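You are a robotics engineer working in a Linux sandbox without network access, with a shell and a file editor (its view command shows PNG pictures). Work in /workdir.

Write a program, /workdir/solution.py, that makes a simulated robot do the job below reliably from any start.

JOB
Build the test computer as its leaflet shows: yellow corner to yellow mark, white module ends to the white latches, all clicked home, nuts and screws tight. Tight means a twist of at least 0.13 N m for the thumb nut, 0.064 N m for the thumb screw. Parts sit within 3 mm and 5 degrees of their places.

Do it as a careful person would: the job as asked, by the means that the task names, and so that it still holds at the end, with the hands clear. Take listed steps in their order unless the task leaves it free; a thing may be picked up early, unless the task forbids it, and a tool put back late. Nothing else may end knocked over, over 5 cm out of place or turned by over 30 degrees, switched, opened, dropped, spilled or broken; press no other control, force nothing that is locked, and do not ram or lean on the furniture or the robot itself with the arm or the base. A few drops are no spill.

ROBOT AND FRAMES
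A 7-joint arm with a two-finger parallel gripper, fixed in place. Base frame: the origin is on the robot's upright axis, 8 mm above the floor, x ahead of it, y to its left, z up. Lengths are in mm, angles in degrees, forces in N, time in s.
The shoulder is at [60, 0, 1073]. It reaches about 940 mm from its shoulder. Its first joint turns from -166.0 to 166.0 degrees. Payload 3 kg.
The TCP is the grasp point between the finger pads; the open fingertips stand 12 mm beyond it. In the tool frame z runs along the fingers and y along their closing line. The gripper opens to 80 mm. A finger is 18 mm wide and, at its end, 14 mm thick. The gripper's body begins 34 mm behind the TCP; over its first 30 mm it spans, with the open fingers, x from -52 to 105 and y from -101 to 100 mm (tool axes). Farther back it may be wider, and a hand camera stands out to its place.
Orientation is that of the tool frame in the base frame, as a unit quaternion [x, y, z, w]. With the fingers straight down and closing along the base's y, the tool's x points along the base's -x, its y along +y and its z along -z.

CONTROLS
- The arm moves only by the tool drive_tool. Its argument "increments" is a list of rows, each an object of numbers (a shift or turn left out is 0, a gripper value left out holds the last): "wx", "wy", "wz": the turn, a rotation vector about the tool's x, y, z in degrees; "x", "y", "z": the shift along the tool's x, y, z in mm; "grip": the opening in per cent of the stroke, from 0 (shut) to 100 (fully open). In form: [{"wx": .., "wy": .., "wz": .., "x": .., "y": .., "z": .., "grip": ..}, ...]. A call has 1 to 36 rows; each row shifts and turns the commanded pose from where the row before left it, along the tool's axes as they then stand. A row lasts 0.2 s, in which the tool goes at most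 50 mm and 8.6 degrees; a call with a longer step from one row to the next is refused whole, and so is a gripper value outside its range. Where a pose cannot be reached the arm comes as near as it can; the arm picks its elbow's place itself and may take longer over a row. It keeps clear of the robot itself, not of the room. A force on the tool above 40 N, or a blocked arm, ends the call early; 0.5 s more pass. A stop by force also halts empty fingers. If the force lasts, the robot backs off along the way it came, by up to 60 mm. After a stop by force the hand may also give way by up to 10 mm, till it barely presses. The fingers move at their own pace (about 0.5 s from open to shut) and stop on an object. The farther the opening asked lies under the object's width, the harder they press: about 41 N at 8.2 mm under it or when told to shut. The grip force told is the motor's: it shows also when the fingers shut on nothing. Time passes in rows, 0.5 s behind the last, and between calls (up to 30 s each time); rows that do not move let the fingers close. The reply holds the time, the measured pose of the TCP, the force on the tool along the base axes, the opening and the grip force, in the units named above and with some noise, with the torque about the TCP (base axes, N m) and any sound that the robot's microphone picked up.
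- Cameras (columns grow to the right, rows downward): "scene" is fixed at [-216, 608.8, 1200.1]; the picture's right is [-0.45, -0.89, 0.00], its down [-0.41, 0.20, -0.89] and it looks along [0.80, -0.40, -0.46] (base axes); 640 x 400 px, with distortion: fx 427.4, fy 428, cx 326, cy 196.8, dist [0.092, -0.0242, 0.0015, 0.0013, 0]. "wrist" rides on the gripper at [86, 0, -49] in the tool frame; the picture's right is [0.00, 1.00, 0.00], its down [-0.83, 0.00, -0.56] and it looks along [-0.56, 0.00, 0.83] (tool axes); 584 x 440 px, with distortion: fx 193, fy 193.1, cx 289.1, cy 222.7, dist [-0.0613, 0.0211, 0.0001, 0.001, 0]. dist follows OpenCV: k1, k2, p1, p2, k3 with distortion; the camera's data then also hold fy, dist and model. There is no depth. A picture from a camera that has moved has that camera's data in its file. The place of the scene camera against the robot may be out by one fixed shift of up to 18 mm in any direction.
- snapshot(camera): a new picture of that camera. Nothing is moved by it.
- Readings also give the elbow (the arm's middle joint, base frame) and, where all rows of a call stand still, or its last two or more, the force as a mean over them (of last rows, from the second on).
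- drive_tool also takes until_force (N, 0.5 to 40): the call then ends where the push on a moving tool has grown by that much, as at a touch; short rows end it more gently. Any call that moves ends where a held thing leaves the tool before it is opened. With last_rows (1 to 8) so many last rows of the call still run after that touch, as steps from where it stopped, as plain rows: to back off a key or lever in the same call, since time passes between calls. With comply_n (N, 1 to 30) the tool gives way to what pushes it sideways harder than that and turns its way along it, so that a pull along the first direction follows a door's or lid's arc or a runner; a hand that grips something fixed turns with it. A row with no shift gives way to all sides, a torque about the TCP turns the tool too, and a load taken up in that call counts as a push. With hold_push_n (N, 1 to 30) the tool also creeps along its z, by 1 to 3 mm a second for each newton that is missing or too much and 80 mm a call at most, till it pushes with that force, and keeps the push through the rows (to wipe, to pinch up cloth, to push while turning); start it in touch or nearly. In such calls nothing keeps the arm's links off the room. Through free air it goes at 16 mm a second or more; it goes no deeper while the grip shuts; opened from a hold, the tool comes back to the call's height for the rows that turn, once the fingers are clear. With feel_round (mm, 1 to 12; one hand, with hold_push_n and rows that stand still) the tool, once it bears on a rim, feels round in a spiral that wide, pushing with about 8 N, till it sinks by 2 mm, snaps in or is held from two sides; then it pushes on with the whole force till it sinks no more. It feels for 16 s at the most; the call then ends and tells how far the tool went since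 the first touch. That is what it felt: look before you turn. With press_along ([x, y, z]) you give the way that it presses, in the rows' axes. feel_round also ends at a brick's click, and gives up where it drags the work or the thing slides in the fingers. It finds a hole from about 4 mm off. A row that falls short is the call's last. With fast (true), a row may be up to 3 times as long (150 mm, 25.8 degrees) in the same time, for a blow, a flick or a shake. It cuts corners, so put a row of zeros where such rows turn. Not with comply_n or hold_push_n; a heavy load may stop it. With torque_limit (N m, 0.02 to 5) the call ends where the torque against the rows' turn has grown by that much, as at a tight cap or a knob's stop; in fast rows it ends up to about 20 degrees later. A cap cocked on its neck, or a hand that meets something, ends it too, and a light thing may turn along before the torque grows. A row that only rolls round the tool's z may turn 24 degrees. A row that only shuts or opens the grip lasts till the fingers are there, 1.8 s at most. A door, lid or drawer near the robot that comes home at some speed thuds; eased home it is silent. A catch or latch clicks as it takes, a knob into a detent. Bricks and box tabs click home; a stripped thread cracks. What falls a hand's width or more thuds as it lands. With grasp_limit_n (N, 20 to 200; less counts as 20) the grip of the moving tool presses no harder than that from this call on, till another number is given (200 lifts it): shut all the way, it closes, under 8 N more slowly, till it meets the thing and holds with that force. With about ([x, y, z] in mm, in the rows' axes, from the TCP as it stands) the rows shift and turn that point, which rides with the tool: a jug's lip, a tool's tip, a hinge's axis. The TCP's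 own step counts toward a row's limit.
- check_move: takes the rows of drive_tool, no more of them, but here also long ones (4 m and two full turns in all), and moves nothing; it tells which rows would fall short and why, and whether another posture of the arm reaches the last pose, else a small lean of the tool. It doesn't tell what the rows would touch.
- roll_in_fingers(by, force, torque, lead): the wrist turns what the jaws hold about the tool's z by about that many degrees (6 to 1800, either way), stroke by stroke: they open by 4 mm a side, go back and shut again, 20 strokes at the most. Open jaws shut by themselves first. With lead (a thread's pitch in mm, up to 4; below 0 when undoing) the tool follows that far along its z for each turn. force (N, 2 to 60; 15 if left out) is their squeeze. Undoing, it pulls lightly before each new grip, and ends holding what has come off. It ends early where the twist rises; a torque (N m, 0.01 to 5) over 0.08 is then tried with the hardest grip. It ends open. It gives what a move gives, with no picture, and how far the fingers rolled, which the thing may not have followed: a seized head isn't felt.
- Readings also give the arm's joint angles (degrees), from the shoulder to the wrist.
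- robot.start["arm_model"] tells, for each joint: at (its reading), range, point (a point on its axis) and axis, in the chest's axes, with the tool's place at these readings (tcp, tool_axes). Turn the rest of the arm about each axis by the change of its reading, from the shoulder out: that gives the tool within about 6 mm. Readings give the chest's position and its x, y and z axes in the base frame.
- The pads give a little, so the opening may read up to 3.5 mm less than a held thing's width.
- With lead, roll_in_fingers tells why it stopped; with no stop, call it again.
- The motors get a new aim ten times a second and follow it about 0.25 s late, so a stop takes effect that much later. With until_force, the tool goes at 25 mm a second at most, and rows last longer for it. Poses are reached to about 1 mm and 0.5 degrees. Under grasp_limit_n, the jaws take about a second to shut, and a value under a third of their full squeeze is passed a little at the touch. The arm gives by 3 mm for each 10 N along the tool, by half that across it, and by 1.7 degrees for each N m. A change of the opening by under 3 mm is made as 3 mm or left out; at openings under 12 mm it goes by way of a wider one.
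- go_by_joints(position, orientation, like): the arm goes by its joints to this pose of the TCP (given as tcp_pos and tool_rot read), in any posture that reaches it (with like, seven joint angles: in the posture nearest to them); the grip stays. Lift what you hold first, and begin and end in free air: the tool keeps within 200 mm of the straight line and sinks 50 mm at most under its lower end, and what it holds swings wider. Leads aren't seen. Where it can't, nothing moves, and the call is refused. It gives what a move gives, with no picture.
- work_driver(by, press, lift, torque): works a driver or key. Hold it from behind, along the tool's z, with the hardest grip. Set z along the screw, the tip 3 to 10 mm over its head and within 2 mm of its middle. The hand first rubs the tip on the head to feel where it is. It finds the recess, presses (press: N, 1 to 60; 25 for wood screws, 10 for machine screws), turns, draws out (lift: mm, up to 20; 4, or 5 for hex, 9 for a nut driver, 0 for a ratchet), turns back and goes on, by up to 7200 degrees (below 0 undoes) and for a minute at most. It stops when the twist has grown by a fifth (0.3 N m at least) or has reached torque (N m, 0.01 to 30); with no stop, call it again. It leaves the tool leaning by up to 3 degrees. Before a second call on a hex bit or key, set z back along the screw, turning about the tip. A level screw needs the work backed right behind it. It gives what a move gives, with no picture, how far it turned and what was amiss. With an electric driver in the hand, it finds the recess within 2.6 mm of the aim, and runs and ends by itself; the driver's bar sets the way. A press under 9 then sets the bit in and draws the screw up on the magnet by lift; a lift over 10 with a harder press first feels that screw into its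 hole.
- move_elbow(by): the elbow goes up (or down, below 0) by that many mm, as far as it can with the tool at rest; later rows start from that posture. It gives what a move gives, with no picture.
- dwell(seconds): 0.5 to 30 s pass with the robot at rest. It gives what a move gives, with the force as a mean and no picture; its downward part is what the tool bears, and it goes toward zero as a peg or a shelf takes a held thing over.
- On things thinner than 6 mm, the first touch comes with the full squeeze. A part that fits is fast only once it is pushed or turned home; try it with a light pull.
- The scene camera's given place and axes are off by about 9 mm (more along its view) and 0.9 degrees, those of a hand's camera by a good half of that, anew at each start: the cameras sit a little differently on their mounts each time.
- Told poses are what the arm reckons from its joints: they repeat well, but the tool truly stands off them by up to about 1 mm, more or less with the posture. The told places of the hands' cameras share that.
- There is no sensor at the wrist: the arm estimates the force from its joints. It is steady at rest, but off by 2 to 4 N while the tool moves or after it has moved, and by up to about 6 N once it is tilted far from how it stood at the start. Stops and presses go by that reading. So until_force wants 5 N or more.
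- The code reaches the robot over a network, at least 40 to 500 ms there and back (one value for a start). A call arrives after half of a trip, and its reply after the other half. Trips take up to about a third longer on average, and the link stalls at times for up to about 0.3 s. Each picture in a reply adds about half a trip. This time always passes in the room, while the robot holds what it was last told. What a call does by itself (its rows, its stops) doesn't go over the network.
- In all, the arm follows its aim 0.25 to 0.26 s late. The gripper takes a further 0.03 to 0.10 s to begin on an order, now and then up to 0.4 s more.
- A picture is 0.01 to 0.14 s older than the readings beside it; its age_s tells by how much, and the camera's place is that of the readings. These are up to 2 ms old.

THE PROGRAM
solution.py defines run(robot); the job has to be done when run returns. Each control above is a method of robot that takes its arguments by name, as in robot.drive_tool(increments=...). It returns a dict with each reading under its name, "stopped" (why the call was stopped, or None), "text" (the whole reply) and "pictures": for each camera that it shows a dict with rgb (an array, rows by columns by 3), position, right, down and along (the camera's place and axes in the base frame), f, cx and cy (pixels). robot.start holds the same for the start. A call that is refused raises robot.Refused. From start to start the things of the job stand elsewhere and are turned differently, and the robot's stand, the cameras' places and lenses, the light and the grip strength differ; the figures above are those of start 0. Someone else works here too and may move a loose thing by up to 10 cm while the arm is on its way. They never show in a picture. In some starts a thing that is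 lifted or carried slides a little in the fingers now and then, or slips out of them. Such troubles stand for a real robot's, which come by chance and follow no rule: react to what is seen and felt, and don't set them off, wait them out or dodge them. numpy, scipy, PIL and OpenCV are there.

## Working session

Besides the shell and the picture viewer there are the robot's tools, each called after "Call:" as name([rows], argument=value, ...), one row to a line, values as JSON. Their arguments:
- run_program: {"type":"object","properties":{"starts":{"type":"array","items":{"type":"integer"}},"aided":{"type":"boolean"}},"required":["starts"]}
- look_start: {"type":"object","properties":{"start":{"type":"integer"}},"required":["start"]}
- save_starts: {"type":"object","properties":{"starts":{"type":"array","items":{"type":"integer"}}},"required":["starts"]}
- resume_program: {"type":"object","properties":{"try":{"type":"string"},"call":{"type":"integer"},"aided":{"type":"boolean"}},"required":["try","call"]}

Start 0 reads:
t: 0.0
tcp_pos: [366.1, -120.5, 1086.0]
tool_rot: [0.0, 1.0, 0.0, 0.0]
force: [0.0, 0.0, 0.0]
ft_torque: [0.0, 0.0, 0.0]
opening: 80.0
grip_force: 0.1
joint angles: [-13.1, -41.3, -7.4, 153.7, -5.3, 67.5, -16.7]
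elbow: [-86.0, 22.9, 1364.0]
chest position: [0.1, -0.1, 1073.0]
chest axes: [[1.0, -0.0002, 0.0], [0.0002, 1.0, 0.0], [0.0, 0.0, 1.0]]
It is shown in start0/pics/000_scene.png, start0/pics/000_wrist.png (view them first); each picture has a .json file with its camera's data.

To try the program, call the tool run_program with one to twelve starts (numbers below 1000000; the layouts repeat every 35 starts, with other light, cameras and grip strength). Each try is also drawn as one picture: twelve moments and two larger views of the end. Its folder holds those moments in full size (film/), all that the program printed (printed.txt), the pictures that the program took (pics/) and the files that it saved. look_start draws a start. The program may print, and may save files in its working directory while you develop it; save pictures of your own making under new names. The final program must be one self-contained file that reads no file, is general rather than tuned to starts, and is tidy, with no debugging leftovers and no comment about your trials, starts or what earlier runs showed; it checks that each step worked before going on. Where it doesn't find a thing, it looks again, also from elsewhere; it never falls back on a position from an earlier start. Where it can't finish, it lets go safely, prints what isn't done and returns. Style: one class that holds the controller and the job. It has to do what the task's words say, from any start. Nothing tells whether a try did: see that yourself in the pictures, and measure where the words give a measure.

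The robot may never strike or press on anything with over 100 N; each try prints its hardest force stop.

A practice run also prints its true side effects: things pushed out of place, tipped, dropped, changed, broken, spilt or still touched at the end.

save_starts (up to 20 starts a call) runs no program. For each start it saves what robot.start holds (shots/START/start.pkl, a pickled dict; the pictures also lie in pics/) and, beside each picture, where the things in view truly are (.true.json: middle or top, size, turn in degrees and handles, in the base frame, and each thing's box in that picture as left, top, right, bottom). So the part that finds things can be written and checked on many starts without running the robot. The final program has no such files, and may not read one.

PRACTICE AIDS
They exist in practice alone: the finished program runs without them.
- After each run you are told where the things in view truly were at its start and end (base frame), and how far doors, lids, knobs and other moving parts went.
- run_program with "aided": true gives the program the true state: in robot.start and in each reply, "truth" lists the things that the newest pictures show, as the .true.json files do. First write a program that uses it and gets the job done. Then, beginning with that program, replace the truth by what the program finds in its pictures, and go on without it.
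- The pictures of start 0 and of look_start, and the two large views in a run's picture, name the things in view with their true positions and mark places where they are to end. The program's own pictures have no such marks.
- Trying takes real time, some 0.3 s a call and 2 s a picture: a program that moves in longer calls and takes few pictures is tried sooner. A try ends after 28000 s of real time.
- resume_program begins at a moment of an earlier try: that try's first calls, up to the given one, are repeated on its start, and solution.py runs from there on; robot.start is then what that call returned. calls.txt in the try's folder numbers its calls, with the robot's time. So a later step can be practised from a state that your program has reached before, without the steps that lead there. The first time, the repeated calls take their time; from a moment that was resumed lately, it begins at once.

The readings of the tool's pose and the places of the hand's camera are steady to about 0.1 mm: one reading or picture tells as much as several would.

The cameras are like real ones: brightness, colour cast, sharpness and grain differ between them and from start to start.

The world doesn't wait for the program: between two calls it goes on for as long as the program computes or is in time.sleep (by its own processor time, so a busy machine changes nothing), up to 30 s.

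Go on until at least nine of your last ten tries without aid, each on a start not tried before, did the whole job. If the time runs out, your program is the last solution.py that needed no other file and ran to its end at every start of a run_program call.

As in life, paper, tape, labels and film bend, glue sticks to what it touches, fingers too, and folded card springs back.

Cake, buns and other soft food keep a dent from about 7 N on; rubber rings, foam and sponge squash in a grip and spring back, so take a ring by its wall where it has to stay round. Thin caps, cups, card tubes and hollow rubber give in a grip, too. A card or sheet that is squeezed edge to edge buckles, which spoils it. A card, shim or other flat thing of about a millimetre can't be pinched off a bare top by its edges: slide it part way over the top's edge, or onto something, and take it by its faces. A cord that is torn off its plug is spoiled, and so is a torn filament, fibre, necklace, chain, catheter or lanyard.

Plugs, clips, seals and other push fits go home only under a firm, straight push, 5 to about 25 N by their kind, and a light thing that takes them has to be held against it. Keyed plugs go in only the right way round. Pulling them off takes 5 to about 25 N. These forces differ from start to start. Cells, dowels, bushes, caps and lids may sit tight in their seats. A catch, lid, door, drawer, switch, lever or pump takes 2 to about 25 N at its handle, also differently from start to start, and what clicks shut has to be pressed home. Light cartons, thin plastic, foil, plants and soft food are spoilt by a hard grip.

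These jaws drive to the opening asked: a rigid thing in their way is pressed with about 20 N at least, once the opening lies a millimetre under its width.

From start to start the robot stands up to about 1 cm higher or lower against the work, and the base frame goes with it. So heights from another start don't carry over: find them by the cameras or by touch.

```bash
cd /workdir; ls -laR . | head -50; cat start0/pics/*.json; nproc; free -g; python3 -c "import cv2, scipy, numpy; print(cv2.__version__, scipy.__version__, numpy.__version__)"
```

```text
.:
total 16
drwxr-xr-x  4 agent agent 4096 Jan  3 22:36 .
drwxr-xr-x 22 root  root  4096 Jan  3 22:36 ..
drwxr-xr-x  2 agent agent 4096 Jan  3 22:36 pics
drwxr-xr-x  3 agent agent 4096 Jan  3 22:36 start0

./pics:
total 8
drwxr-xr-x 2 agent agent 4096 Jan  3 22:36 .
drwxr-xr-x 4 agent agent 4096 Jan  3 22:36 ..

./start0:
total 12
drwxr-xr-x 3 agent agent 4096 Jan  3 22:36 .
drwxr-xr-x 4 agent agent 4096 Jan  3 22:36 ..
drwxr-xr-x 2 agent agent 4096 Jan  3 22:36 pics

./start0/pics:
total 840
drwxr-xr-x 2 agent agent   4096 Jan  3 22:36 .
drwxr-xr-x 3 agent agent   4096 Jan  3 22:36 ..
-rw-r--r-- 1 agent agent    275 Jan  1  1970 000_scene.json
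-rw-r--r-- 1 agent agent 450250 Jan  1  1970 000_scene.png
-rw-r--r-- 1 agent agent    273 Jan  1  1970 000_wrist.json
-rw-r--r-- 1 agent agent 393019 Jan  1  1970 000_wrist.png
{"position": [-216.0, 608.8, 1200.1], "right": [-0.4479, -0.8941, 0.0], "down": [-0.4075, 0.2041, -0.8901], "along": [0.7958, -0.3987, -0.4558], "f": 427.4, "cx": 326.0, "cy": 196.8, "fy": 428.0, "dist": [0.092, -0.0242, 0.0015, 0.0013, 0], "model": "radial", "age_s": 0.023}{"position": [279.4, -120.8, 1135.7], "right": [-0.0006, 1.0, -0.0006], "down": [0.8269, 0.0009, 0.5623], "along": [0.5623, -0.0002, -0.8269], "f": 193.0, "cx": 289.1, "cy": 222.7, "fy": 193.1, "dist": [-0.0613, 0.0211, 0.0001, 0.001, 0], "model": "radial", "age_s": 0.044}2
               total        used        free      shared  buff/cache   available
Mem:               3           0           3           0           0           3
Swap:              0           0           0
4.12.0 1.16.1 2.3.5
```

View /workdir/start0/pics/000_scene.png

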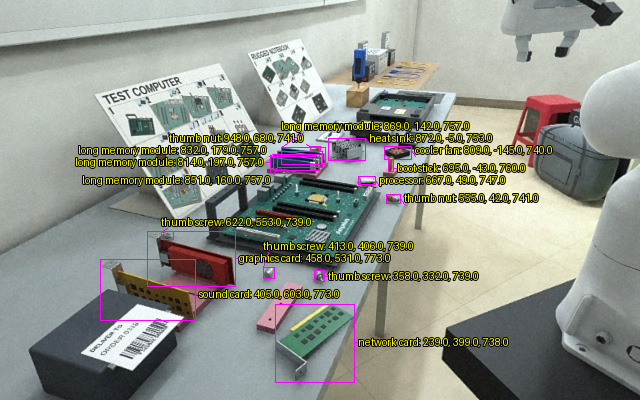

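View /workdir/start0/pics/000_wrist.png

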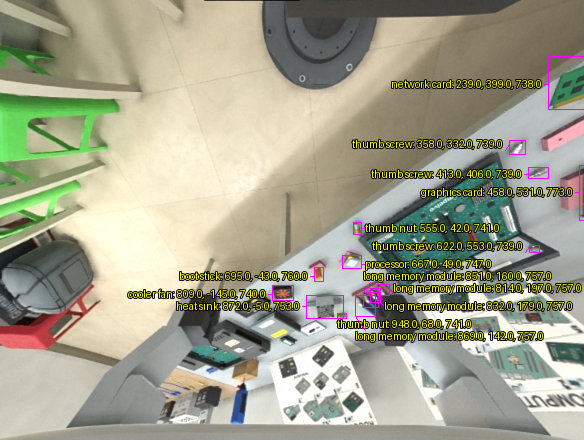

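Call:
save_starts(starts=[0,1,2,3,4,5,6,7,8,9,10,11,12,13,14,15,16,17,18,19])

```text
shots/0: start.pkl, pics/000_scene.true.json, pics/000_wrist.true.json
shots/1: start.pkl, pics/000_scene.true.json, pics/000_wrist.true.json
shots/2: start.pkl, pics/000_scene.true.json, pics/000_wrist.true.json
shots/3: start.pkl, pics/000_scene.true.json, pics/000_wrist.true.json
shots/4: start.pkl, pics/000_scene.true.json, pics/000_wrist.true.json
shots/5: start.pkl, pics/000_scene.true.json, pics/000_wrist.true.json
shots/6: start.pkl, pics/000_scene.true.json, pics/000_wrist.true.json
shots/7: start.pkl, pics/000_scene.true.json, pics/000_wrist.true.json
shots/8: start.pkl, pics/000_scene.true.json, pics/000_wrist.true.json
shots/9: start.pkl, pics/000_scene.true.json, pics/000_wrist.true.json
shots/10: start.pkl, pics/000_scene.true.json, pics/000_wrist.true.json
shots/11: start.pkl, pics/000_scene.true.json, pics/000_wrist.true.json
shots/12: start.pkl, pics/000_scene.true.json, pics/000_wrist.true.json
shots/13: start.pkl, pics/000_scene.true.json, pics/000_wrist.true.json
shots/14: start.pkl, pics/000_scene.true.json, pics/000_wrist.true.json
shots/15: start.pkl, pics/000_scene.true.json, pics/000_wrist.true.json
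shots/16: start.pkl, pics/000_scene.true.json, pics/000_wrist.true.json
shots/17: start.pkl, pics/000_scene.true.json, pics/000_wrist.true.json
shots/18: start.pkl, pics/000_scene.true.json, pics/000_wrist.true.json
shots/19: start.pkl, pics/000_scene.true.json, pics/000_wrist.true.json
```

```bash
cd /workdir; ls -R shots | head -30; cat shots/0/pics/*scene.true.json
```

```text
shots:
0
1
10
11
12
13
14
15
16
17
18
19
2
3
4
5
6
7
8
9

shots/0:
pics
start.pkl

shots/0/pics:
000_scene.json
000_scene.png
000_scene.true.json
{"time_s": 0.0, "things": [{"name": "processor", "centre": [667.0, 49.0, 747.0], "size": [38.0, 38.0, 4.0], "yaw": -21.0, "tilt": 0, "foot_top_z": [745.0, 750.0], "box": [358, 176, 375, 184]}, {"name": "heat sink", "centre": [872.0, -5.0, 753.0], "size": [80.0, 124.0, 41.0], "yaw": -171.0, "tilt": 0, "foot_top_z": [732.0, 773.0], "box": [328, 138, 365, 160]}, {"name": "thumb nut", "centre": [555.0, 42.0, 741.0], "size": [18.0, 18.0, 30.0], "yaw": -160.0, "tilt": 90, "foot_top_z": [732.0, 750.0], "box": [386, 194, 400, 203]}, {"name": "thumb nut", "centre": [948.0, 68.0, 741.0], "size": [18.0, 18.0, 30.0], "yaw": 80.0, "tilt": 90, "foot_top_z": [732.0, 750.0], "box": [310, 146, 320, 151]}, {"name": "cooler fan", "centre": [809.0, -145.0, 740.0], "size": [60.0, 50.0, 16.0], "yaw": 96.0, "tilt": 0, "foot_top_z": [732.0, 748.0], "box": [384, 146, 411, 159]}, {"name": "long memory module", "centre": [814.0, 197.0, 757.0], "size": [6.0, 133.0, 38.0], "yaw": -45.0, "tilt": 0, "foot_top_z": [738.0, 776.0], "box": [270, 156, 315, 173]}, {"name": "long memory module", "centre": [832.0, 179.0, 757.0], "size": [6.0, 133.0, 38.0], "yaw": -45.0, "tilt": 0, "foot_top_z": [738.0, 776.0], "box": [273, 154, 319, 170]}, {"name": "long memory module", "centre": [851.0,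 160.0, 757.0], "size": [6.0, 133.0, 38.0], "yaw": -45.0, "tilt": 0, "foot_top_z": [738.0, 776.0], "box": [277, 151, 322, 167]}, {"name": "long memory module", "centre": [869.0, 142.0, 757.0], "size": [6.0, 133.0, 38.0], "yaw": -45.0, "tilt": 0, "foot_top_z": [738.0, 776.0], "box": [281, 147, 325, 164]}, {"name": "graphics card", "centre": [458.0, 531.0, 773.0], "size": [22.0, 168.0, 69.0], "yaw": -50.0, "tilt": 0, "foot_top_z": [738.0, 807.0], "box": [147, 231, 235, 286]}, {"name": "network card", "centre": [239.0, 399.0, 738.0], "size": [18.0, 147.0, 69.0], "yaw": -67.0, "tilt": 90, "foot_top_z": [724.0, 752.0], "box": [275, 304, 354, 382]}, {"name": "sound card", "centre": [405.0, 603.0, 773.0], "size": [18.0, 157.0, 69.0], "yaw": -50.0, "tilt": 3, "foot_top_z": [738.0, 808.0], "box": [100, 259, 195, 320]}, {"name": "thumb screw", "centre": [413.0, 406.0, 739.0], "size": [14.0, 14.0, 25.0], "yaw": -49.0, "tilt": 90, "foot_top_z": [732.0, 746.0], "box": [263, 267, 274, 278]}, {"name": "thumb screw", "centre": [622.0, 553.0, 739.0], "size": [14.0, 14.0, 25.0], "yaw": -136.0, "tilt": 90, "foot_top_z": [732.0, 746.0], "box": [161, 231, 173, 239]}, {"name": "thumb screw", "centre": [358.0, 332.0, 739.0], "size": [14.0, 14.0, 25.0], "yaw": 177.0, "tilt": 90, "foot_top_z": [732.0, 746.0], "box": [314, 270, 324, 281]}, {"name": "boot stick", "centre": [695.0, -43.0, 760.0], "size": [18.0, 9.0, 45.0], "yaw": -49.0, "tilt": 0, "foot_top_z": [737.0, 782.0], "box": [388, 157, 393, 171]}]}
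```

```bash
cd /workdir; python3 -c "
import pickle, json
s=pickle.load(open('shots/0/start.pkl','rb'))
for k,v in s.items():
    if k=='pictures':
        for c,p in v.items():
            print(c,{a:(b if a!='rgb' else b.shape) for a,b in p.items()})
    else: print(k,v)
for i in range(20):
    d={}
    s=pickle.load(open(f'shots/{i}/start.pkl','rb'))
    print('=====',i,s['tcp_pos'],s['tool_rot'],s['pictures']['scene']['position'],s['pictures']['scene']['along'], s['pictures']['wrist']['rgb'].shape, s['pictures']['wrist']['f'], s['pictures']['scene']['f'])
    for c in ['scene','wrist']:
        for t in json.load(open(f'shots/{i}/pics/000_{c}.true.json'))['things']:
            d[(t['name'],tuple(t['centre']))]=t
    if i<8:
      for k in sorted(d): 
        t=d[k]; print({a:b for a,b in t.items() if a!='box'})
"
pip list 2>/dev/null; which gcc g++ cc clang
```

```text
stopped None
text t: 0.0
tcp_pos: [366.1, -120.5, 1086.0]
tool_rot: [0.0, 1.0, 0.0, 0.0]
force: [0.0, 0.0, 0.0]
ft_torque: [0.0, 0.0, 0.0]
opening: 80.0
grip_force: 0.1
joint angles: [-13.1, -41.3, -7.4, 153.7, -5.3, 67.5, -16.7]
elbow: [-86.0, 22.9, 1364.0]
chest position: [0.1, -0.1, 1073.0]
chest axes: [[1.0, -0.0002, 0.0], [0.0002, 1.0, 0.0], [0.0, 0.0, 1.0]]
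t 0.0
tcp_pos [366.1, -120.5, 1086.0]
tool_rot [0.0, 1.0, 0.0, 0.0]
force [0.0, 0.0, 0.0]
ft_torque [0.0, 0.0, 0.0]
opening 80.0
grip_force 0.1
joint angles [-13.1, -41.3, -7.4, 153.7, -5.3, 67.5, -16.7]
elbow [-86.0, 22.9, 1364.0]
chest position [0.1, -0.1, 1073.0]
chest axes [[1.0, -0.0002, 0.0], [0.0002, 1.0, 0.0], [0.0, 0.0, 1.0]]
scene {'position': array([-216. ,  608.8, 1200.1]), 'right': array([-0.4479, -0.8941,  0.    ]), 'down': array([-0.4075,  0.2041, -0.8901]), 'along': array([ 0.7958, -0.3987, -0.4558]), 'f': 427.4, 'cx': 326.0, 'cy': 196.8, 'fy': 428.0, 'dist': array([ 0.092 , -0.0242,  0.0015,  0.0013,  0.    ]), 'model': 'radial', 'age_s': 0.023, 'rgb': (400, 640, 3)}
wrist {'position': array([ 279.4, -120.8, 1135.7]), 'right': array([-6.e-04,  1.e+00, -6.e-04]), 'down': array([0.8269, 0.0009, 0.5623]), 'along': array([ 5.623e-01, -2.000e-04, -8.269e-01]), 'f': 193.0, 'cx': 289.1, 'cy': 222.7, 'fy': 193.1, 'dist': array([-0.0613,  0.0211,  0.0001,  0.001 ,  0.    ]), 'model': 'radial', 'age_s': 0.044, 'rgb': (440, 584, 3)}
arm_model {'at': [-13.13, -41.32, -7.43, 153.69, -5.28, 67.52, -16.74], 'range': [[-164.0, 164.0], [-99.0, 99.0], [-164.0, 164.0], [6.0, 174.0], [-164.0, 164.0], [-33.0, 179.0], [-209.0, 119.0]], 'point': [[60.0, 0.0, 0.0], [60.0, 0.0, 0.0], [-143.2, 47.4, 237.3], [-85.8, 23.0, 291.3], [281.9, -95.1, 220.2], [281.9, -95.1, 220.2], [366.2, -120.3, 113.1]], 'axis': [[0.0, 0.0, 1.0], [0.2271, 0.9739, 0.0], [-0.6431, 0.1499, 0.751], [0.3197, 0.9437, 0.0854], [0.8849, -0.2652, -0.3829], [0.2872, 0.9579, 0.0003], [-0.0005, 0.0005, -1.0]], 'slides': [False, False, False, False, False, False, False], 'tcp': [366.1, -120.3, 13.1], 'tool_axes': [[-1.0, -0.0009, 0.0005], [-0.0009, 1.0, 0.0005], [-0.0005, 0.0005, -1.0]]}
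===== 0 [366.1, -120.5, 1086.0] [0.0, 1.0, 0.0, 0.0] [-216.   608.8 1200.1] [ 0.7958 -0.3987 -0.4558] (440, 584, 3) 193.0 427.4
{'name': 'boot stick', 'centre': [695.0, -43.0, 760.0], 'size': [18.0, 9.0, 45.0], 'yaw': -49.0, 'tilt': 0, 'foot_top_z': [737.0, 782.0]}
{'name': 'cooler fan', 'centre': [809.0, -145.0, 740.0], 'size': [60.0, 50.0, 16.0], 'yaw': 96.0, 'tilt': 0, 'foot_top_z': [732.0, 748.0]}
{'name': 'graphics card', 'centre': [458.0, 531.0, 773.0], 'size': [22.0, 168.0, 69.0], 'yaw': -50.0, 'tilt': 0, 'foot_top_z': [738.0, 807.0]}
{'name': 'heat sink', 'centre': [872.0, -5.0, 753.0], 'size': [80.0, 124.0, 41.0], 'yaw': -171.0, 'tilt': 0, 'foot_top_z': [732.0, 773.0]}
{'name': 'long memory module', 'centre': [814.0, 197.0, 757.0], 'size': [6.0, 133.0, 38.0], 'yaw': -45.0, 'tilt': 0, 'foot_top_z': [738.0, 776.0]}
{'name': 'long memory module', 'centre': [832.0, 179.0, 757.0], 'size': [6.0, 133.0, 38.0], 'yaw': -45.0, 'tilt': 0, 'foot_top_z': [738.0, 776.0]}
{'name': 'long memory module', 'centre': [851.0, 160.0, 757.0], 'size': [6.0, 133.0, 38.0], 'yaw': -45.0, 'tilt': 0, 'foot_top_z': [738.0, 776.0]}
{'name': 'long memory module', 'centre': [869.0, 142.0, 757.0], 'size': [6.0, 133.0, 38.0], 'yaw': -45.0, 'tilt': 0, 'foot_top_z': [738.0, 776.0]}
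{'name': 'network card', 'centre': [239.0, 399.0, 738.0], 'size': [18.0, 147.0, 69.0], 'yaw': -67.0, 'tilt': 90, 'foot_top_z': [724.0, 752.0]}
{'name': 'processor', 'centre': [667.0, 49.0, 747.0], 'size': [38.0, 38.0, 4.0], 'yaw': -21.0, 'tilt': 0, 'foot_top_z': [745.0, 750.0]}
{'name': 'sound card', 'centre': [405.0, 603.0, 773.0], 'size': [18.0, 157.0, 69.0], 'yaw': -50.0, 'tilt': 3, 'foot_top_z': [738.0, 808.0]}
{'name': 'thumb nut', 'centre': [555.0, 42.0, 741.0], 'size': [18.0, 18.0, 30.0], 'yaw': -160.0, 'tilt': 90, 'foot_top_z': [732.0, 750.0]}
{'name': 'thumb nut', 'centre': [948.0, 68.0, 741.0], 'size': [18.0, 18.0, 30.0], 'yaw': 80.0, 'tilt': 90, 'foot_top_z': [732.0, 750.0]}
{'name': 'thumb screw', 'centre': [358.0, 332.0, 739.0], 'size': [14.0, 14.0, 25.0], 'yaw': 177.0, 'tilt': 90, 'foot_top_z': [732.0, 746.0]}
{'name': 'thumb screw', 'centre': [413.0, 406.0, 739.0], 'size': [14.0, 14.0, 25.0], 'yaw': -49.0, 'tilt': 90, 'foot_top_z': [732.0, 746.0]}
{'name': 'thumb screw', 'centre': [622.0, 553.0, 739.0], 'size': [14.0, 14.0, 25.0], 'yaw': -136.0, 'tilt': 90, 'foot_top_z': [732.0, 746.0]}
===== 1 [289.8, 454.4, 1026.9] [0.0, 1.0, 0.0, 0.0] [ 531.6 -565.4 1211. ] [ 0.0039  0.9168 -0.3993] (440, 584, 3) 193.0 530.2
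{'name': 'boot stick', 'centre': [628.0, -23.0, 759.0], 'size': [18.0, 9.0, 45.0], 'yaw': -49.0, 'tilt': 0, 'foot_top_z': [736.0, 781.0]}
{'name': 'cooler fan', 'centre': [667.0, 21.0, 739.0], 'size': [60.0, 50.0, 16.0], 'yaw': -52.0, 'tilt': 0, 'foot_top_z': [731.0, 747.0]}
{'name': 'graphics card', 'centre': [391.0, 494.0, 747.0], 'size': [22.0, 168.0, 69.0], 'yaw': 51.0, 'tilt': 89, 'foot_top_z': [731.0, 763.0]}
{'name': 'heat sink', 'centre': [811.0, 59.0, 752.0], 'size': [80.0, 124.0, 41.0], 'yaw': -55.0, 'tilt': 0, 'foot_top_z': [731.0, 772.0]}
{'name': 'long memory module', 'centre': [706.0, 240.0, 756.0], 'size': [6.0, 133.0, 38.0], 'yaw': -42.0, 'tilt': 0, 'foot_top_z': [737.0, 775.0]}
{'name': 'long memory module', 'centre': [725.0, 223.0, 756.0], 'size': [6.0, 133.0, 38.0], 'yaw': -42.0, 'tilt': 0, 'foot_top_z': [737.0, 775.0]}
{'name': 'long memory module', 'centre': [745.0, 206.0, 756.0], 'size': [6.0, 133.0, 38.0], 'yaw': -42.0, 'tilt': 0, 'foot_top_z': [737.0, 775.0]}
{'name': 'long memory module', 'centre': [764.0, 188.0, 756.0], 'size': [6.0, 133.0, 38.0], 'yaw': -42.0, 'tilt': 0, 'foot_top_z': [737.0, 775.0]}
{'name': 'network card', 'centre': [395.0, 635.0, 772.0], 'size': [18.0, 147.0, 69.0], 'yaw': -54.0, 'tilt': 3, 'foot_top_z': [737.0, 807.0]}
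{'name': 'processor', 'centre': [591.0, 95.0, 746.0], 'size': [38.0, 38.0, 4.0], 'yaw': -63.0, 'tilt': 0, 'foot_top_z': [744.0, 749.0]}
{'name': 'sound card', 'centre': [365.0, 669.0, 772.0], 'size': [18.0, 157.0, 69.0], 'yaw': -54.0, 'tilt': 3, 'foot_top_z': [737.0, 807.0]}
{'name': 'thumb nut', 'centre': [721.0, 350.0, 740.0], 'size': [18.0, 18.0, 30.0], 'yaw': 97.0, 'tilt': 90, 'foot_top_z': [731.0, 749.0]}
{'name': 'thumb nut', 'centre': [812.0, 164.0, 740.0], 'size': [18.0, 18.0, 30.0], 'yaw': -132.0, 'tilt': 90, 'foot_top_z': [731.0, 749.0]}
{'name': 'thumb screw', 'centre': [221.0, 442.0, 738.0], 'size': [14.0, 14.0, 25.0], 'yaw': 164.0, 'tilt': 90, 'foot_top_z': [731.0, 745.0]}
{'name': 'thumb screw', 'centre': [263.0, 399.0, 738.0], 'size': [14.0, 14.0, 25.0], 'yaw': 72.0, 'tilt': 90, 'foot_top_z': [731.0, 745.0]}
{'name': 'thumb screw', 'centre': [295.0, 500.0, 738.0], 'size': [14.0, 14.0, 25.0], 'yaw': 96.0, 'tilt': 90, 'foot_top_z': [731.0, 745.0]}
===== 2 [398.1, 393.9, 1030.4] [0.001, 1.0, 0.0, 0.0] [-324.   747.2 1189.6] [ 0.7213 -0.5543 -0.4154] (440, 584, 3) 193.0 512.7
{'name': 'boot stick', 'centre': [582.0, -53.0, 774.0], 'size': [18.0, 9.0, 45.0], 'yaw': -47.0, 'tilt': 0, 'foot_top_z': [752.0, 797.0]}
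{'name': 'cooler fan', 'centre': [681.0, -71.0, 755.0], 'size': [60.0, 50.0, 16.0], 'yaw': 82.0, 'tilt': 0, 'foot_top_z': [747.0, 763.0]}
{'name': 'graphics card', 'centre': [124.0, 385.0, 758.0], 'size': [22.0, 168.0, 69.0], 'yaw': -75.0, 'tilt': 90, 'foot_top_z': [747.0, 769.0]}
{'name': 'heat sink', 'centre': [774.0, 48.0, 767.0], 'size': [80.0, 124.0, 41.0], 'yaw': -47.0, 'tilt': 0, 'foot_top_z': [747.0, 788.0]}
{'name': 'long memory module', 'centre': [659.0, 173.0, 772.0], 'size': [6.0, 133.0, 38.0], 'yaw': -47.0, 'tilt': 0, 'foot_top_z': [753.0, 791.0]}
{'name': 'long memory module', 'centre': [677.0, 154.0, 772.0], 'size': [6.0, 133.0, 38.0], 'yaw': -47.0, 'tilt': 0, 'foot_top_z': [753.0, 791.0]}
{'name': 'long memory module', 'centre': [695.0, 135.0, 772.0], 'size': [6.0, 133.0, 38.0], 'yaw': -47.0, 'tilt': 0, 'foot_top_z': [753.0, 791.0]}
{'name': 'long memory module', 'centre': [712.0, 116.0, 772.0], 'size': [6.0, 133.0, 38.0], 'yaw': -47.0, 'tilt': 0, 'foot_top_z': [753.0, 791.0]}
{'name': 'mainboard test frame', 'centre': [461.0, 284.0, 793.0], 'size': [330.0, 282.0, 92.0], 'yaw': -47.0, 'tilt': 0, 'foot_top_z': [747.0, 839.0]}
{'name': 'network card', 'centre': [203.0, 513.0, 759.0], 'size': [18.0, 147.0, 69.0], 'yaw': -138.0, 'tilt': 92, 'foot_top_z': [747.0, 771.0]}
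{'name': 'processor', 'centre': [521.0, 28.0, 762.0], 'size': [38.0, 38.0, 4.0], 'yaw': -47.0, 'tilt': 0, 'foot_top_z': [760.0, 764.0]}
{'name': 'sound card', 'centre': [390.0, 567.0, 756.0], 'size': [18.0, 157.0, 69.0], 'yaw': -158.0, 'tilt': 97, 'foot_top_z': [738.0, 775.0]}
{'name': 'thumb nut', 'centre': [813.0, 173.0, 756.0], 'size': [18.0, 18.0, 30.0], 'yaw': 74.0, 'tilt': 90, 'foot_top_z': [747.0, 765.0]}
{'name': 'thumb screw', 'centre': [127.0, 528.0, 754.0], 'size': [14.0, 14.0, 25.0], 'yaw': 96.0, 'tilt': 90, 'foot_top_z': [747.0, 761.0]}
{'name': 'thumb screw', 'centre': [267.0, 371.0, 754.0], 'size': [14.0, 14.0, 25.0], 'yaw': -125.0, 'tilt': 90, 'foot_top_z': [747.0, 761.0]}
{'name': 'thumb screw', 'centre': [366.0, 449.0, 754.0], 'size': [14.0, 14.0, 25.0], 'yaw': -63.0, 'tilt': 90, 'foot_top_z': [747.0, 761.0]}
===== 3 [369.5, 340.7, 1103.1] [0.0, 1.0, 0.0, 0.0] [-402.9  445.9 1166.4] [ 0.9242 -0.1718 -0.341 ] (440, 584, 3) 193.0 530.2
{'name': 'boot stick', 'centre': [640.0, 31.0, 773.0], 'size': [18.0, 9.0, 45.0], 'yaw': -33.0, 'tilt': 0, 'foot_top_z': [751.0, 796.0]}
{'name': 'cooler fan', 'centre': [753.0, 12.0, 754.0], 'size': [60.0, 50.0, 16.0], 'yaw': -124.0, 'tilt': 0, 'foot_top_z': [746.0, 762.0]}
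{'name': 'graphics card', 'centre': [388.0, 568.0, 761.0], 'size': [22.0, 168.0, 69.0], 'yaw': 137.0, 'tilt': 104, 'foot_top_z': [737.0, 785.0]}
{'name': 'heat sink', 'centre': [850.0, 149.0, 767.0], 'size': [80.0, 124.0, 41.0], 'yaw': -25.0, 'tilt': 0, 'foot_top_z': [746.0, 787.0]}
{'name': 'long memory module', 'centre': [702.0, 263.0, 771.0], 'size': [6.0, 133.0, 38.0], 'yaw': -30.0, 'tilt': 0, 'foot_top_z': [752.0, 790.0]}
{'name': 'long memory module', 'centre': [725.0, 250.0, 771.0], 'size': [6.0, 133.0, 38.0], 'yaw': -30.0, 'tilt': 0, 'foot_top_z': [752.0, 790.0]}
{'name': 'long memory module', 'centre': [748.0, 237.0, 771.0], 'size': [6.0, 133.0, 38.0], 'yaw': -30.0, 'tilt': 0, 'foot_top_z': [752.0, 790.0]}
{'name': 'long memory module', 'centre': [770.0, 224.0, 771.0], 'size': [6.0, 133.0, 38.0], 'yaw': -30.0, 'tilt': 0, 'foot_top_z': [752.0, 790.0]}
{'name': 'network card', 'centre': [326.0, 609.0, 787.0], 'size': [18.0, 147.0, 69.0], 'yaw': -43.0, 'tilt': 3, 'foot_top_z': [752.0, 821.0]}
{'name': 'processor', 'centre': [570.0, 79.0, 761.0], 'size': [38.0, 38.0, 4.0], 'yaw': -28.0, 'tilt': 0, 'foot_top_z': [759.0, 763.0]}
{'name': 'sound card', 'centre': [290.0, 636.0, 787.0], 'size': [18.0, 157.0, 69.0], 'yaw': -43.0, 'tilt': 3, 'foot_top_z': [752.0, 821.0]}
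{'name': 'thumb nut', 'centre': [631.0, 175.0, 755.0], 'size': [18.0, 18.0, 30.0], 'yaw': 31.0, 'tilt': 90, 'foot_top_z': [746.0, 764.0]}
{'name': 'thumb nut', 'centre': [685.0, -34.0, 755.0], 'size': [18.0, 18.0, 30.0], 'yaw': 21.0, 'tilt': 90, 'foot_top_z': [746.0, 764.0]}
{'name': 'thumb screw', 'centre': [197.0, 574.0, 753.0], 'size': [14.0, 14.0, 25.0], 'yaw': 52.0, 'tilt': 90, 'foot_top_z': [746.0, 760.0]}
{'name': 'thumb screw', 'centre': [291.0, 488.0, 753.0], 'size': [14.0, 14.0, 25.0], 'yaw': -152.0, 'tilt': 90, 'foot_top_z': [746.0, 760.0]}
{'name': 'thumb screw', 'centre': [327.0, 271.0, 753.0], 'size': [14.0, 14.0, 25.0], 'yaw': 49.0, 'tilt': 90, 'foot_top_z': [746.0, 760.0]}
===== 4 [-8.2, 431.6, 1075.0] [0.0, 1.0, 0.0, 0.0] [1089.6  -28.7 1215.6] [-0.8068  0.4137 -0.4218] (440, 584, 3) 193.0 468.3
{'name': 'boot stick', 'centre': [570.0, 245.0, 771.0], 'size': [18.0, 9.0, 45.0], 'yaw': 4.0, 'tilt': 0, 'foot_top_z': [749.0, 794.0]}
{'name': 'cooler fan', 'centre': [611.0, 329.0, 752.0], 'size': [60.0, 50.0, 16.0], 'yaw': -35.0, 'tilt': 0, 'foot_top_z': [744.0, 760.0]}
{'name': 'graphics card', 'centre': [37.0, 589.0, 785.0], 'size': [22.0, 168.0, 69.0], 'yaw': -13.0, 'tilt': 0, 'foot_top_z': [750.0, 819.0]}
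{'name': 'heat sink', 'centre': [668.0, 411.0, 765.0], 'size': [80.0, 124.0, 41.0], 'yaw': -105.0, 'tilt': 0, 'foot_top_z': [744.0, 785.0]}
{'name': 'long memory module', 'centre': [487.0, 487.0, 769.0], 'size': [6.0, 133.0, 38.0], 'yaw': -7.0, 'tilt': 0, 'foot_top_z': [750.0, 788.0]}
{'name': 'long memory module', 'centre': [513.0, 484.0, 769.0], 'size': [6.0, 133.0, 38.0], 'yaw': -7.0, 'tilt': 0, 'foot_top_z': [750.0, 788.0]}
{'name': 'long memory module', 'centre': [539.0, 481.0, 769.0], 'size': [6.0, 133.0, 38.0], 'yaw': -7.0, 'tilt': 0, 'foot_top_z': [750.0, 788.0]}
{'name': 'long memory module', 'centre': [565.0, 478.0, 769.0], 'size': [6.0, 133.0, 38.0], 'yaw': -7.0, 'tilt': 0, 'foot_top_z': [750.0, 788.0]}
{'name': 'network card', 'centre': [83.0, 561.0, 756.0], 'size': [18.0, 147.0, 69.0], 'yaw': -13.0, 'tilt': 95, 'foot_top_z': [742.0, 769.0]}
{'name': 'processor', 'centre': [458.0, 265.0, 759.0], 'size': [38.0, 38.0, 4.0], 'yaw': -4.0, 'tilt': 0, 'foot_top_z': [757.0, 761.0]}
{'name': 'sound card', 'centre': [-49.0, 615.0, 785.0], 'size': [18.0, 157.0, 69.0], 'yaw': -13.0, 'tilt': 3, 'foot_top_z': [750.0, 819.0]}
{'name': 'thumb nut', 'centre': [510.0, 324.0, 753.0], 'size': [18.0, 18.0, 30.0], 'yaw': 105.0, 'tilt': 90, 'foot_top_z': [744.0, 762.0]}
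{'name': 'thumb nut', 'centre': [687.0, 249.0, 753.0], 'size': [18.0, 18.0, 30.0], 'yaw': -154.0, 'tilt': 90, 'foot_top_z': [744.0, 762.0]}
{'name': 'thumb screw', 'centre': [-137.0, 519.0, 751.0], 'size': [14.0, 14.0, 25.0], 'yaw': 138.0, 'tilt': 90, 'foot_top_z': [744.0, 758.0]}
{'name': 'thumb screw', 'centre': [162.0, 312.0, 751.0], 'size': [14.0, 14.0, 25.0], 'yaw': 71.0, 'tilt': 90, 'foot_top_z': [744.0, 758.0]}
{'name': 'thumb screw', 'centre': [336.0, 662.0, 751.0], 'size': [14.0, 14.0, 25.0], 'yaw': 105.0, 'tilt': 90, 'foot_top_z': [744.0, 758.0]}
===== 5 [534.0, -74.9, 1052.2] [0.0, 1.0, -0.001, 0.0] [  406.5 -1232.8  1172. ] [ 0.1174  0.9676 -0.2237] (440, 584, 3) 193.0 530.2
{'name': 'boot stick', 'centre': [580.0, -209.0, 771.0], 'size': [18.0, 9.0, 45.0], 'yaw': -54.0, 'tilt': 0, 'foot_top_z': [749.0, 794.0]}
{'name': 'cooler fan', 'centre': [776.0, -193.0, 752.0], 'size': [60.0, 50.0, 16.0], 'yaw': 62.0, 'tilt': 0, 'foot_top_z': [744.0, 760.0]}
{'name': 'graphics card', 'centre': [433.0, 397.0, 784.0], 'size': [22.0, 168.0, 69.0], 'yaw': -56.0, 'tilt': 0, 'foot_top_z': [750.0, 819.0]}
{'name': 'heat sink', 'centre': [915.0, -41.0, 764.0], 'size': [80.0, 124.0, 41.0], 'yaw': 59.0, 'tilt': 0, 'foot_top_z': [744.0, 785.0]}
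{'name': 'long memory module', 'centre': [698.0, 36.0, 769.0], 'size': [6.0, 133.0, 38.0], 'yaw': -57.0, 'tilt': 0, 'foot_top_z': [750.0, 788.0]}
{'name': 'long memory module', 'centre': [713.0, 14.0, 769.0], 'size': [6.0, 133.0, 38.0], 'yaw': -57.0, 'tilt': 0, 'foot_top_z': [750.0, 788.0]}
{'name': 'long memory module', 'centre': [727.0, -8.0, 769.0], 'size': [6.0, 133.0, 38.0], 'yaw': -57.0, 'tilt': 0, 'foot_top_z': [750.0, 788.0]}
{'name': 'long memory module', 'centre': [741.0, -30.0, 769.0], 'size': [6.0, 133.0, 38.0], 'yaw': -57.0, 'tilt': 0, 'foot_top_z': [750.0, 788.0]}
{'name': 'network card', 'centre': [417.0, 332.0, 756.0], 'size': [18.0, 147.0, 69.0], 'yaw': 124.0, 'tilt': 85, 'foot_top_z': [743.0, 769.0]}
{'name': 'processor', 'centre': [560.0, -115.0, 759.0], 'size': [38.0, 38.0, 4.0], 'yaw': -64.0, 'tilt': 0, 'foot_top_z': [757.0, 761.0]}
{'name': 'sound card', 'centre': [316.0, 463.0, 757.0], 'size': [18.0, 157.0, 69.0], 'yaw': 124.0, 'tilt': 83, 'foot_top_z': [742.0, 771.0]}
{'name': 'thumb nut', 'centre': [593.0, -270.0, 753.0], 'size': [18.0, 18.0, 30.0], 'yaw': 110.0, 'tilt': 90, 'foot_top_z': [744.0, 762.0]}
{'name': 'thumb nut', 'centre': [620.0, -150.0, 753.0], 'size': [18.0, 18.0, 30.0], 'yaw': -89.0, 'tilt': 90, 'foot_top_z': [744.0, 762.0]}
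{'name': 'thumb screw', 'centre': [234.0, 265.0, 751.0], 'size': [14.0, 14.0, 25.0], 'yaw': 86.0, 'tilt': 90, 'foot_top_z': [744.0, 758.0]}
{'name': 'thumb screw', 'centre': [318.0, 367.0, 751.0], 'size': [14.0, 14.0, 25.0], 'yaw': -123.0, 'tilt': 90, 'foot_top_z': [744.0, 758.0]}
{'name': 'thumb screw', 'centre': [347.0, 107.0, 751.0], 'size': [14.0, 14.0, 25.0], 'yaw': -58.0, 'tilt': 90, 'foot_top_z': [744.0, 758.0]}
===== 6 [425.5, 233.1, 1024.1] [0.0, 1.0, 0.0, 0.0] [ 900.4 -508.6 1244.1] [-0.4204  0.7819 -0.4604] (440, 584, 3) 193.0 476.3
{'name': 'boot stick', 'centre': [626.0, 4.0, 760.0], 'size': [18.0, 9.0, 45.0], 'yaw': -16.0, 'tilt': 0, 'foot_top_z': [737.0, 782.0]}
{'name': 'cooler fan', 'centre': [684.0, -63.0, 740.0], 'size': [60.0, 50.0, 16.0], 'yaw': 51.0, 'tilt': 0, 'foot_top_z': [732.0, 748.0]}
{'name': 'graphics card', 'centre': [345.0, 559.0, 773.0], 'size': [22.0, 168.0, 69.0], 'yaw': -53.0, 'tilt': 0, 'foot_top_z': [738.0, 807.0]}
{'name': 'heat sink', 'centre': [777.0, 16.0, 753.0], 'size': [80.0, 124.0, 41.0], 'yaw': -129.0, 'tilt': 0, 'foot_top_z': [732.0, 773.0]}
{'name': 'long memory module', 'centre': [635.0, 183.0, 757.0], 'size': [6.0, 133.0, 38.0], 'yaw': -47.0, 'tilt': 0, 'foot_top_z': [738.0, 776.0]}
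{'name': 'long memory module', 'centre': [653.0, 164.0, 757.0], 'size': [6.0, 133.0, 38.0], 'yaw': -47.0, 'tilt': 0, 'foot_top_z': [738.0, 776.0]}
{'name': 'long memory module', 'centre': [671.0, 145.0, 757.0], 'size': [6.0, 133.0, 38.0], 'yaw': -47.0, 'tilt': 0, 'foot_top_z': [738.0, 776.0]}
{'name': 'long memory module', 'centre': [689.0, 126.0, 757.0], 'size': [6.0, 133.0, 38.0], 'yaw': -47.0, 'tilt': 0, 'foot_top_z': [738.0, 776.0]}
{'name': 'network card', 'centre': [115.0, 355.0, 738.0], 'size': [18.0, 147.0, 69.0], 'yaw': 153.0, 'tilt': 90, 'foot_top_z': [725.0, 752.0]}
{'name': 'processor', 'centre': [543.0, 33.0, 748.0], 'size': [38.0, 38.0, 4.0], 'yaw': -65.0, 'tilt': 0, 'foot_top_z': [745.0, 750.0]}
{'name': 'sound card', 'centre': [296.0, 634.0, 773.0], 'size': [18.0, 157.0, 69.0], 'yaw': -53.0, 'tilt': 3, 'foot_top_z': [738.0, 808.0]}
{'name': 'thumb nut', 'centre': [777.0, 240.0, 741.0], 'size': [18.0, 18.0, 30.0], 'yaw': 81.0, 'tilt': 90, 'foot_top_z': [732.0, 750.0]}
{'name': 'thumb nut', 'centre': [879.0, 141.0, 741.0], 'size': [18.0, 18.0, 30.0], 'yaw': 47.0, 'tilt': 90, 'foot_top_z': [732.0, 750.0]}
{'name': 'thumb screw', 'centre': [124.0, 540.0, 739.0], 'size': [14.0, 14.0, 25.0], 'yaw': -83.0, 'tilt': 90, 'foot_top_z': [732.0, 746.0]}
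{'name': 'thumb screw', 'centre': [231.0, 449.0, 739.0], 'size': [14.0, 14.0, 25.0], 'yaw': -14.0, 'tilt': 90, 'foot_top_z': [732.0, 746.0]}
{'name': 'thumb screw', 'centre': [282.0, 425.0, 739.0], 'size': [14.0, 14.0, 25.0], 'yaw': -145.0, 'tilt': 90, 'foot_top_z': [732.0, 746.0]}
===== 7 [529.8, -61.3, 1033.5] [0.0, 1.0, 0.0, -0.001] [-808.8  548.8 1375.9] [ 0.9039 -0.1343 -0.4062] (440, 584, 3) 193.0 530.2
{'name': 'boot stick', 'centre': [610.0, 25.0, 776.0], 'size': [18.0, 9.0, 45.0], 'yaw': -53.0, 'tilt': 0, 'foot_top_z': [754.0, 799.0]}
{'name': 'cooler fan', 'centre': [703.0, 99.0, 757.0], 'size': [60.0, 50.0, 16.0], 'yaw': 129.0, 'tilt': 0, 'foot_top_z': [749.0, 765.0]}
{'name': 'graphics card', 'centre': [262.0, 611.0, 790.0], 'size': [22.0, 168.0, 69.0], 'yaw': -44.0, 'tilt': 0, 'foot_top_z': [755.0, 824.0]}
{'name': 'heat sink', 'centre': [821.0, 208.0, 770.0], 'size': [80.0, 124.0, 41.0], 'yaw': 162.0, 'tilt': 0, 'foot_top_z': [749.0, 790.0]}
{'name': 'long memory module', 'centre': [669.0, 318.0, 774.0], 'size': [6.0, 133.0, 38.0], 'yaw': -45.0, 'tilt': 0, 'foot_top_z': [755.0, 793.0]}
{'name': 'long memory module', 'centre': [688.0, 299.0, 774.0], 'size': [6.0, 133.0, 38.0], 'yaw': -45.0, 'tilt': 0, 'foot_top_z': [755.0, 793.0]}
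{'name': 'long memory module', 'centre': [706.0, 281.0, 774.0], 'size': [6.0, 133.0, 38.0], 'yaw': -45.0, 'tilt': 0, 'foot_top_z': [755.0, 793.0]}
{'name': 'long memory module', 'centre': [725.0, 263.0, 774.0], 'size': [6.0, 133.0, 38.0], 'yaw': -45.0, 'tilt': 0, 'foot_top_z': [755.0, 793.0]}
{'name': 'network card', 'centre': [396.0, 624.0, 765.0], 'size': [18.0, 147.0, 69.0], 'yaw': 134.0, 'tilt': 68, 'foot_top_z': [741.0, 789.0]}
{'name': 'processor', 'centre': [637.0, 187.0, 764.0], 'size': [38.0, 38.0, 4.0], 'yaw': -59.0, 'tilt': 0, 'foot_top_z': [762.0, 766.0]}
{'name': 'sound card', 'centre': [202.0, 678.0, 790.0], 'size': [18.0, 157.0, 69.0], 'yaw': -44.0, 'tilt': 3, 'foot_top_z': [755.0, 824.0]}
{'name': 'thumb nut', 'centre': [542.0, 190.0, 758.0], 'size': [18.0, 18.0, 30.0], 'yaw': -96.0, 'tilt': 90, 'foot_top_z': [749.0, 767.0]}
{'name': 'thumb nut', 'centre': [681.0, -11.0, 758.0], 'size': [18.0, 18.0, 30.0], 'yaw': -116.0, 'tilt': 90, 'foot_top_z': [749.0, 767.0]}
{'name': 'thumb screw', 'centre': [41.0, 539.0, 756.0], 'size': [14.0, 14.0, 25.0], 'yaw': 72.0, 'tilt': 90, 'foot_top_z': [749.0, 763.0]}
{'name': 'thumb screw', 'centre': [179.0, 443.0, 756.0], 'size': [14.0, 14.0, 25.0], 'yaw': 151.0, 'tilt': 90, 'foot_top_z': [749.0, 763.0]}
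{'name': 'thumb screw', 'centre': [302.0, 534.0, 756.0], 'size': [14.0, 14.0, 25.0], 'yaw': 54.0, 'tilt': 90, 'foot_top_z': [749.0, 763.0]}
===== 8 [347.7, 338.0, 1071.5] [0.0, 1.0, 0.0, 0.0] [ 915.9 -420.5 1267.7] [-0.4535  0.7745 -0.441 ] (440, 584, 3) 193.0 526.5
===== 9 [473.7, 105.3, 1043.6] [-0.001, 1.0, 0.0, 0.0] [-391.5  538.7 1212. ] [ 0.8819 -0.2106 -0.4217] (440, 584, 3) 193.0 482.1
===== 10 [426.7, 75.4, 1010.1] [0.0, 1.0, 0.0, 0.0] [ 389.3 -734.4 1267.8] [ 0.191   0.8834 -0.4279] (440, 584, 3) 193.0 530.2
===== 11 [444.6, 174.2, 1044.0] [0.0, 1.0, 0.0, 0.0] [ 889.  -572.8 1241.8] [-0.3096  0.852  -0.4221] (440, 584, 3) 193.0 526.5
===== 12 [462.1, 148.0, 985.8] [0.0, 1.0, 0.0, 0.0] [-447.7  583.4 1261.7] [ 0.8431 -0.1799 -0.5067] (440, 584, 3) 193.0 439.2
===== 13 [462.2, 159.0, 1042.1] [0.0, 1.0, 0.0, 0.0] [ 495.9 -764.5 1147.1] [ 0.1016  0.9437 -0.3147] (440, 584, 3) 193.0 530.2
===== 14 [511.5, 50.4, 1088.2] [0.0, 1.0, 0.0, -0.001] [-444.2  859.1 1380.6] [ 0.7421 -0.5089 -0.4363] (440, 584, 3) 193.0 530.2
===== 15 [372.9, 310.1, 1043.8] [0.0, 1.0, 0.0, 0.0] [-293.5  804.8 1245.9] [ 0.7505 -0.4333 -0.499 ] (440, 584, 3) 193.0 488.9
===== 16 [409.5, 360.5, 1099.0] [0.0, 1.0, 0.0, 0.0] [ 712.4 -592.2 1202.4] [-0.2563  0.8909 -0.3749] (440, 584, 3) 193.0 530.2
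===== 17 [256.4, 378.1, 991.2] [-0.001, 1.0, -0.001, 0.0] [-366.1  432.3 1210. ] [ 0.9117 -0.0516 -0.4075] (440, 584, 3) 193.0 493.7
===== 18 [256.7, -425.2, 1072.6] [0.0, 1.0, 0.0, 0.0] [ 218.1  692.5 1165.8] [ 0.2633 -0.8982 -0.3521] (440, 584, 3) 193.0 527.5
===== 19 [353.3, 316.3, 1077.7] [-0.001, 1.0, 0.0, 0.0] [ 743.  -645.6 1227.4] [-0.2091  0.8851 -0.4157] (440, 584, 3) 193.0 495.3which: no gcc in (/usr/local/sbin:/usr/local/bin:/usr/sbin:/usr/bin:/sbin:/bin)
which: no g++ in (/usr/local/sbin:/usr/local/bin:/usr/sbin:/usr/bin:/sbin:/bin)
which: no cc in (/usr/local/sbin:/usr/local/bin:/usr/sbin:/usr/bin:/sbin:/bin)
which: no clang in (/usr/local/sbin:/usr/local/bin:/usr/sbin:/usr/bin:/sbin:/bin)
```

```bash
cd /workdir; mkdir -p v; python3 -c "
import cv2, numpy as np
for k in range(0,20,6):
    ims=[cv2.imread(f'shots/{i}/pics/000_scene.png') for i in range(k,min(20,k+6))]
    while len(ims)<6: ims.append(ims[0]*0)
    cv2.imwrite(f'v/sc{k}.png',np.vstack([np.hstack(ims[0:2]),np.hstack(ims[2:4]),np.hstack(ims[4:6])]))
im=cv2.imread('shots/0/pics/000_scene.png')
cv2.imwrite('v/a.png',cv2.resize(im[30:400,60:460],None,fx=3.5,fy=3.5,interpolation=cv2.INTER_CUBIC))
"
```

```text
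(no output)
```

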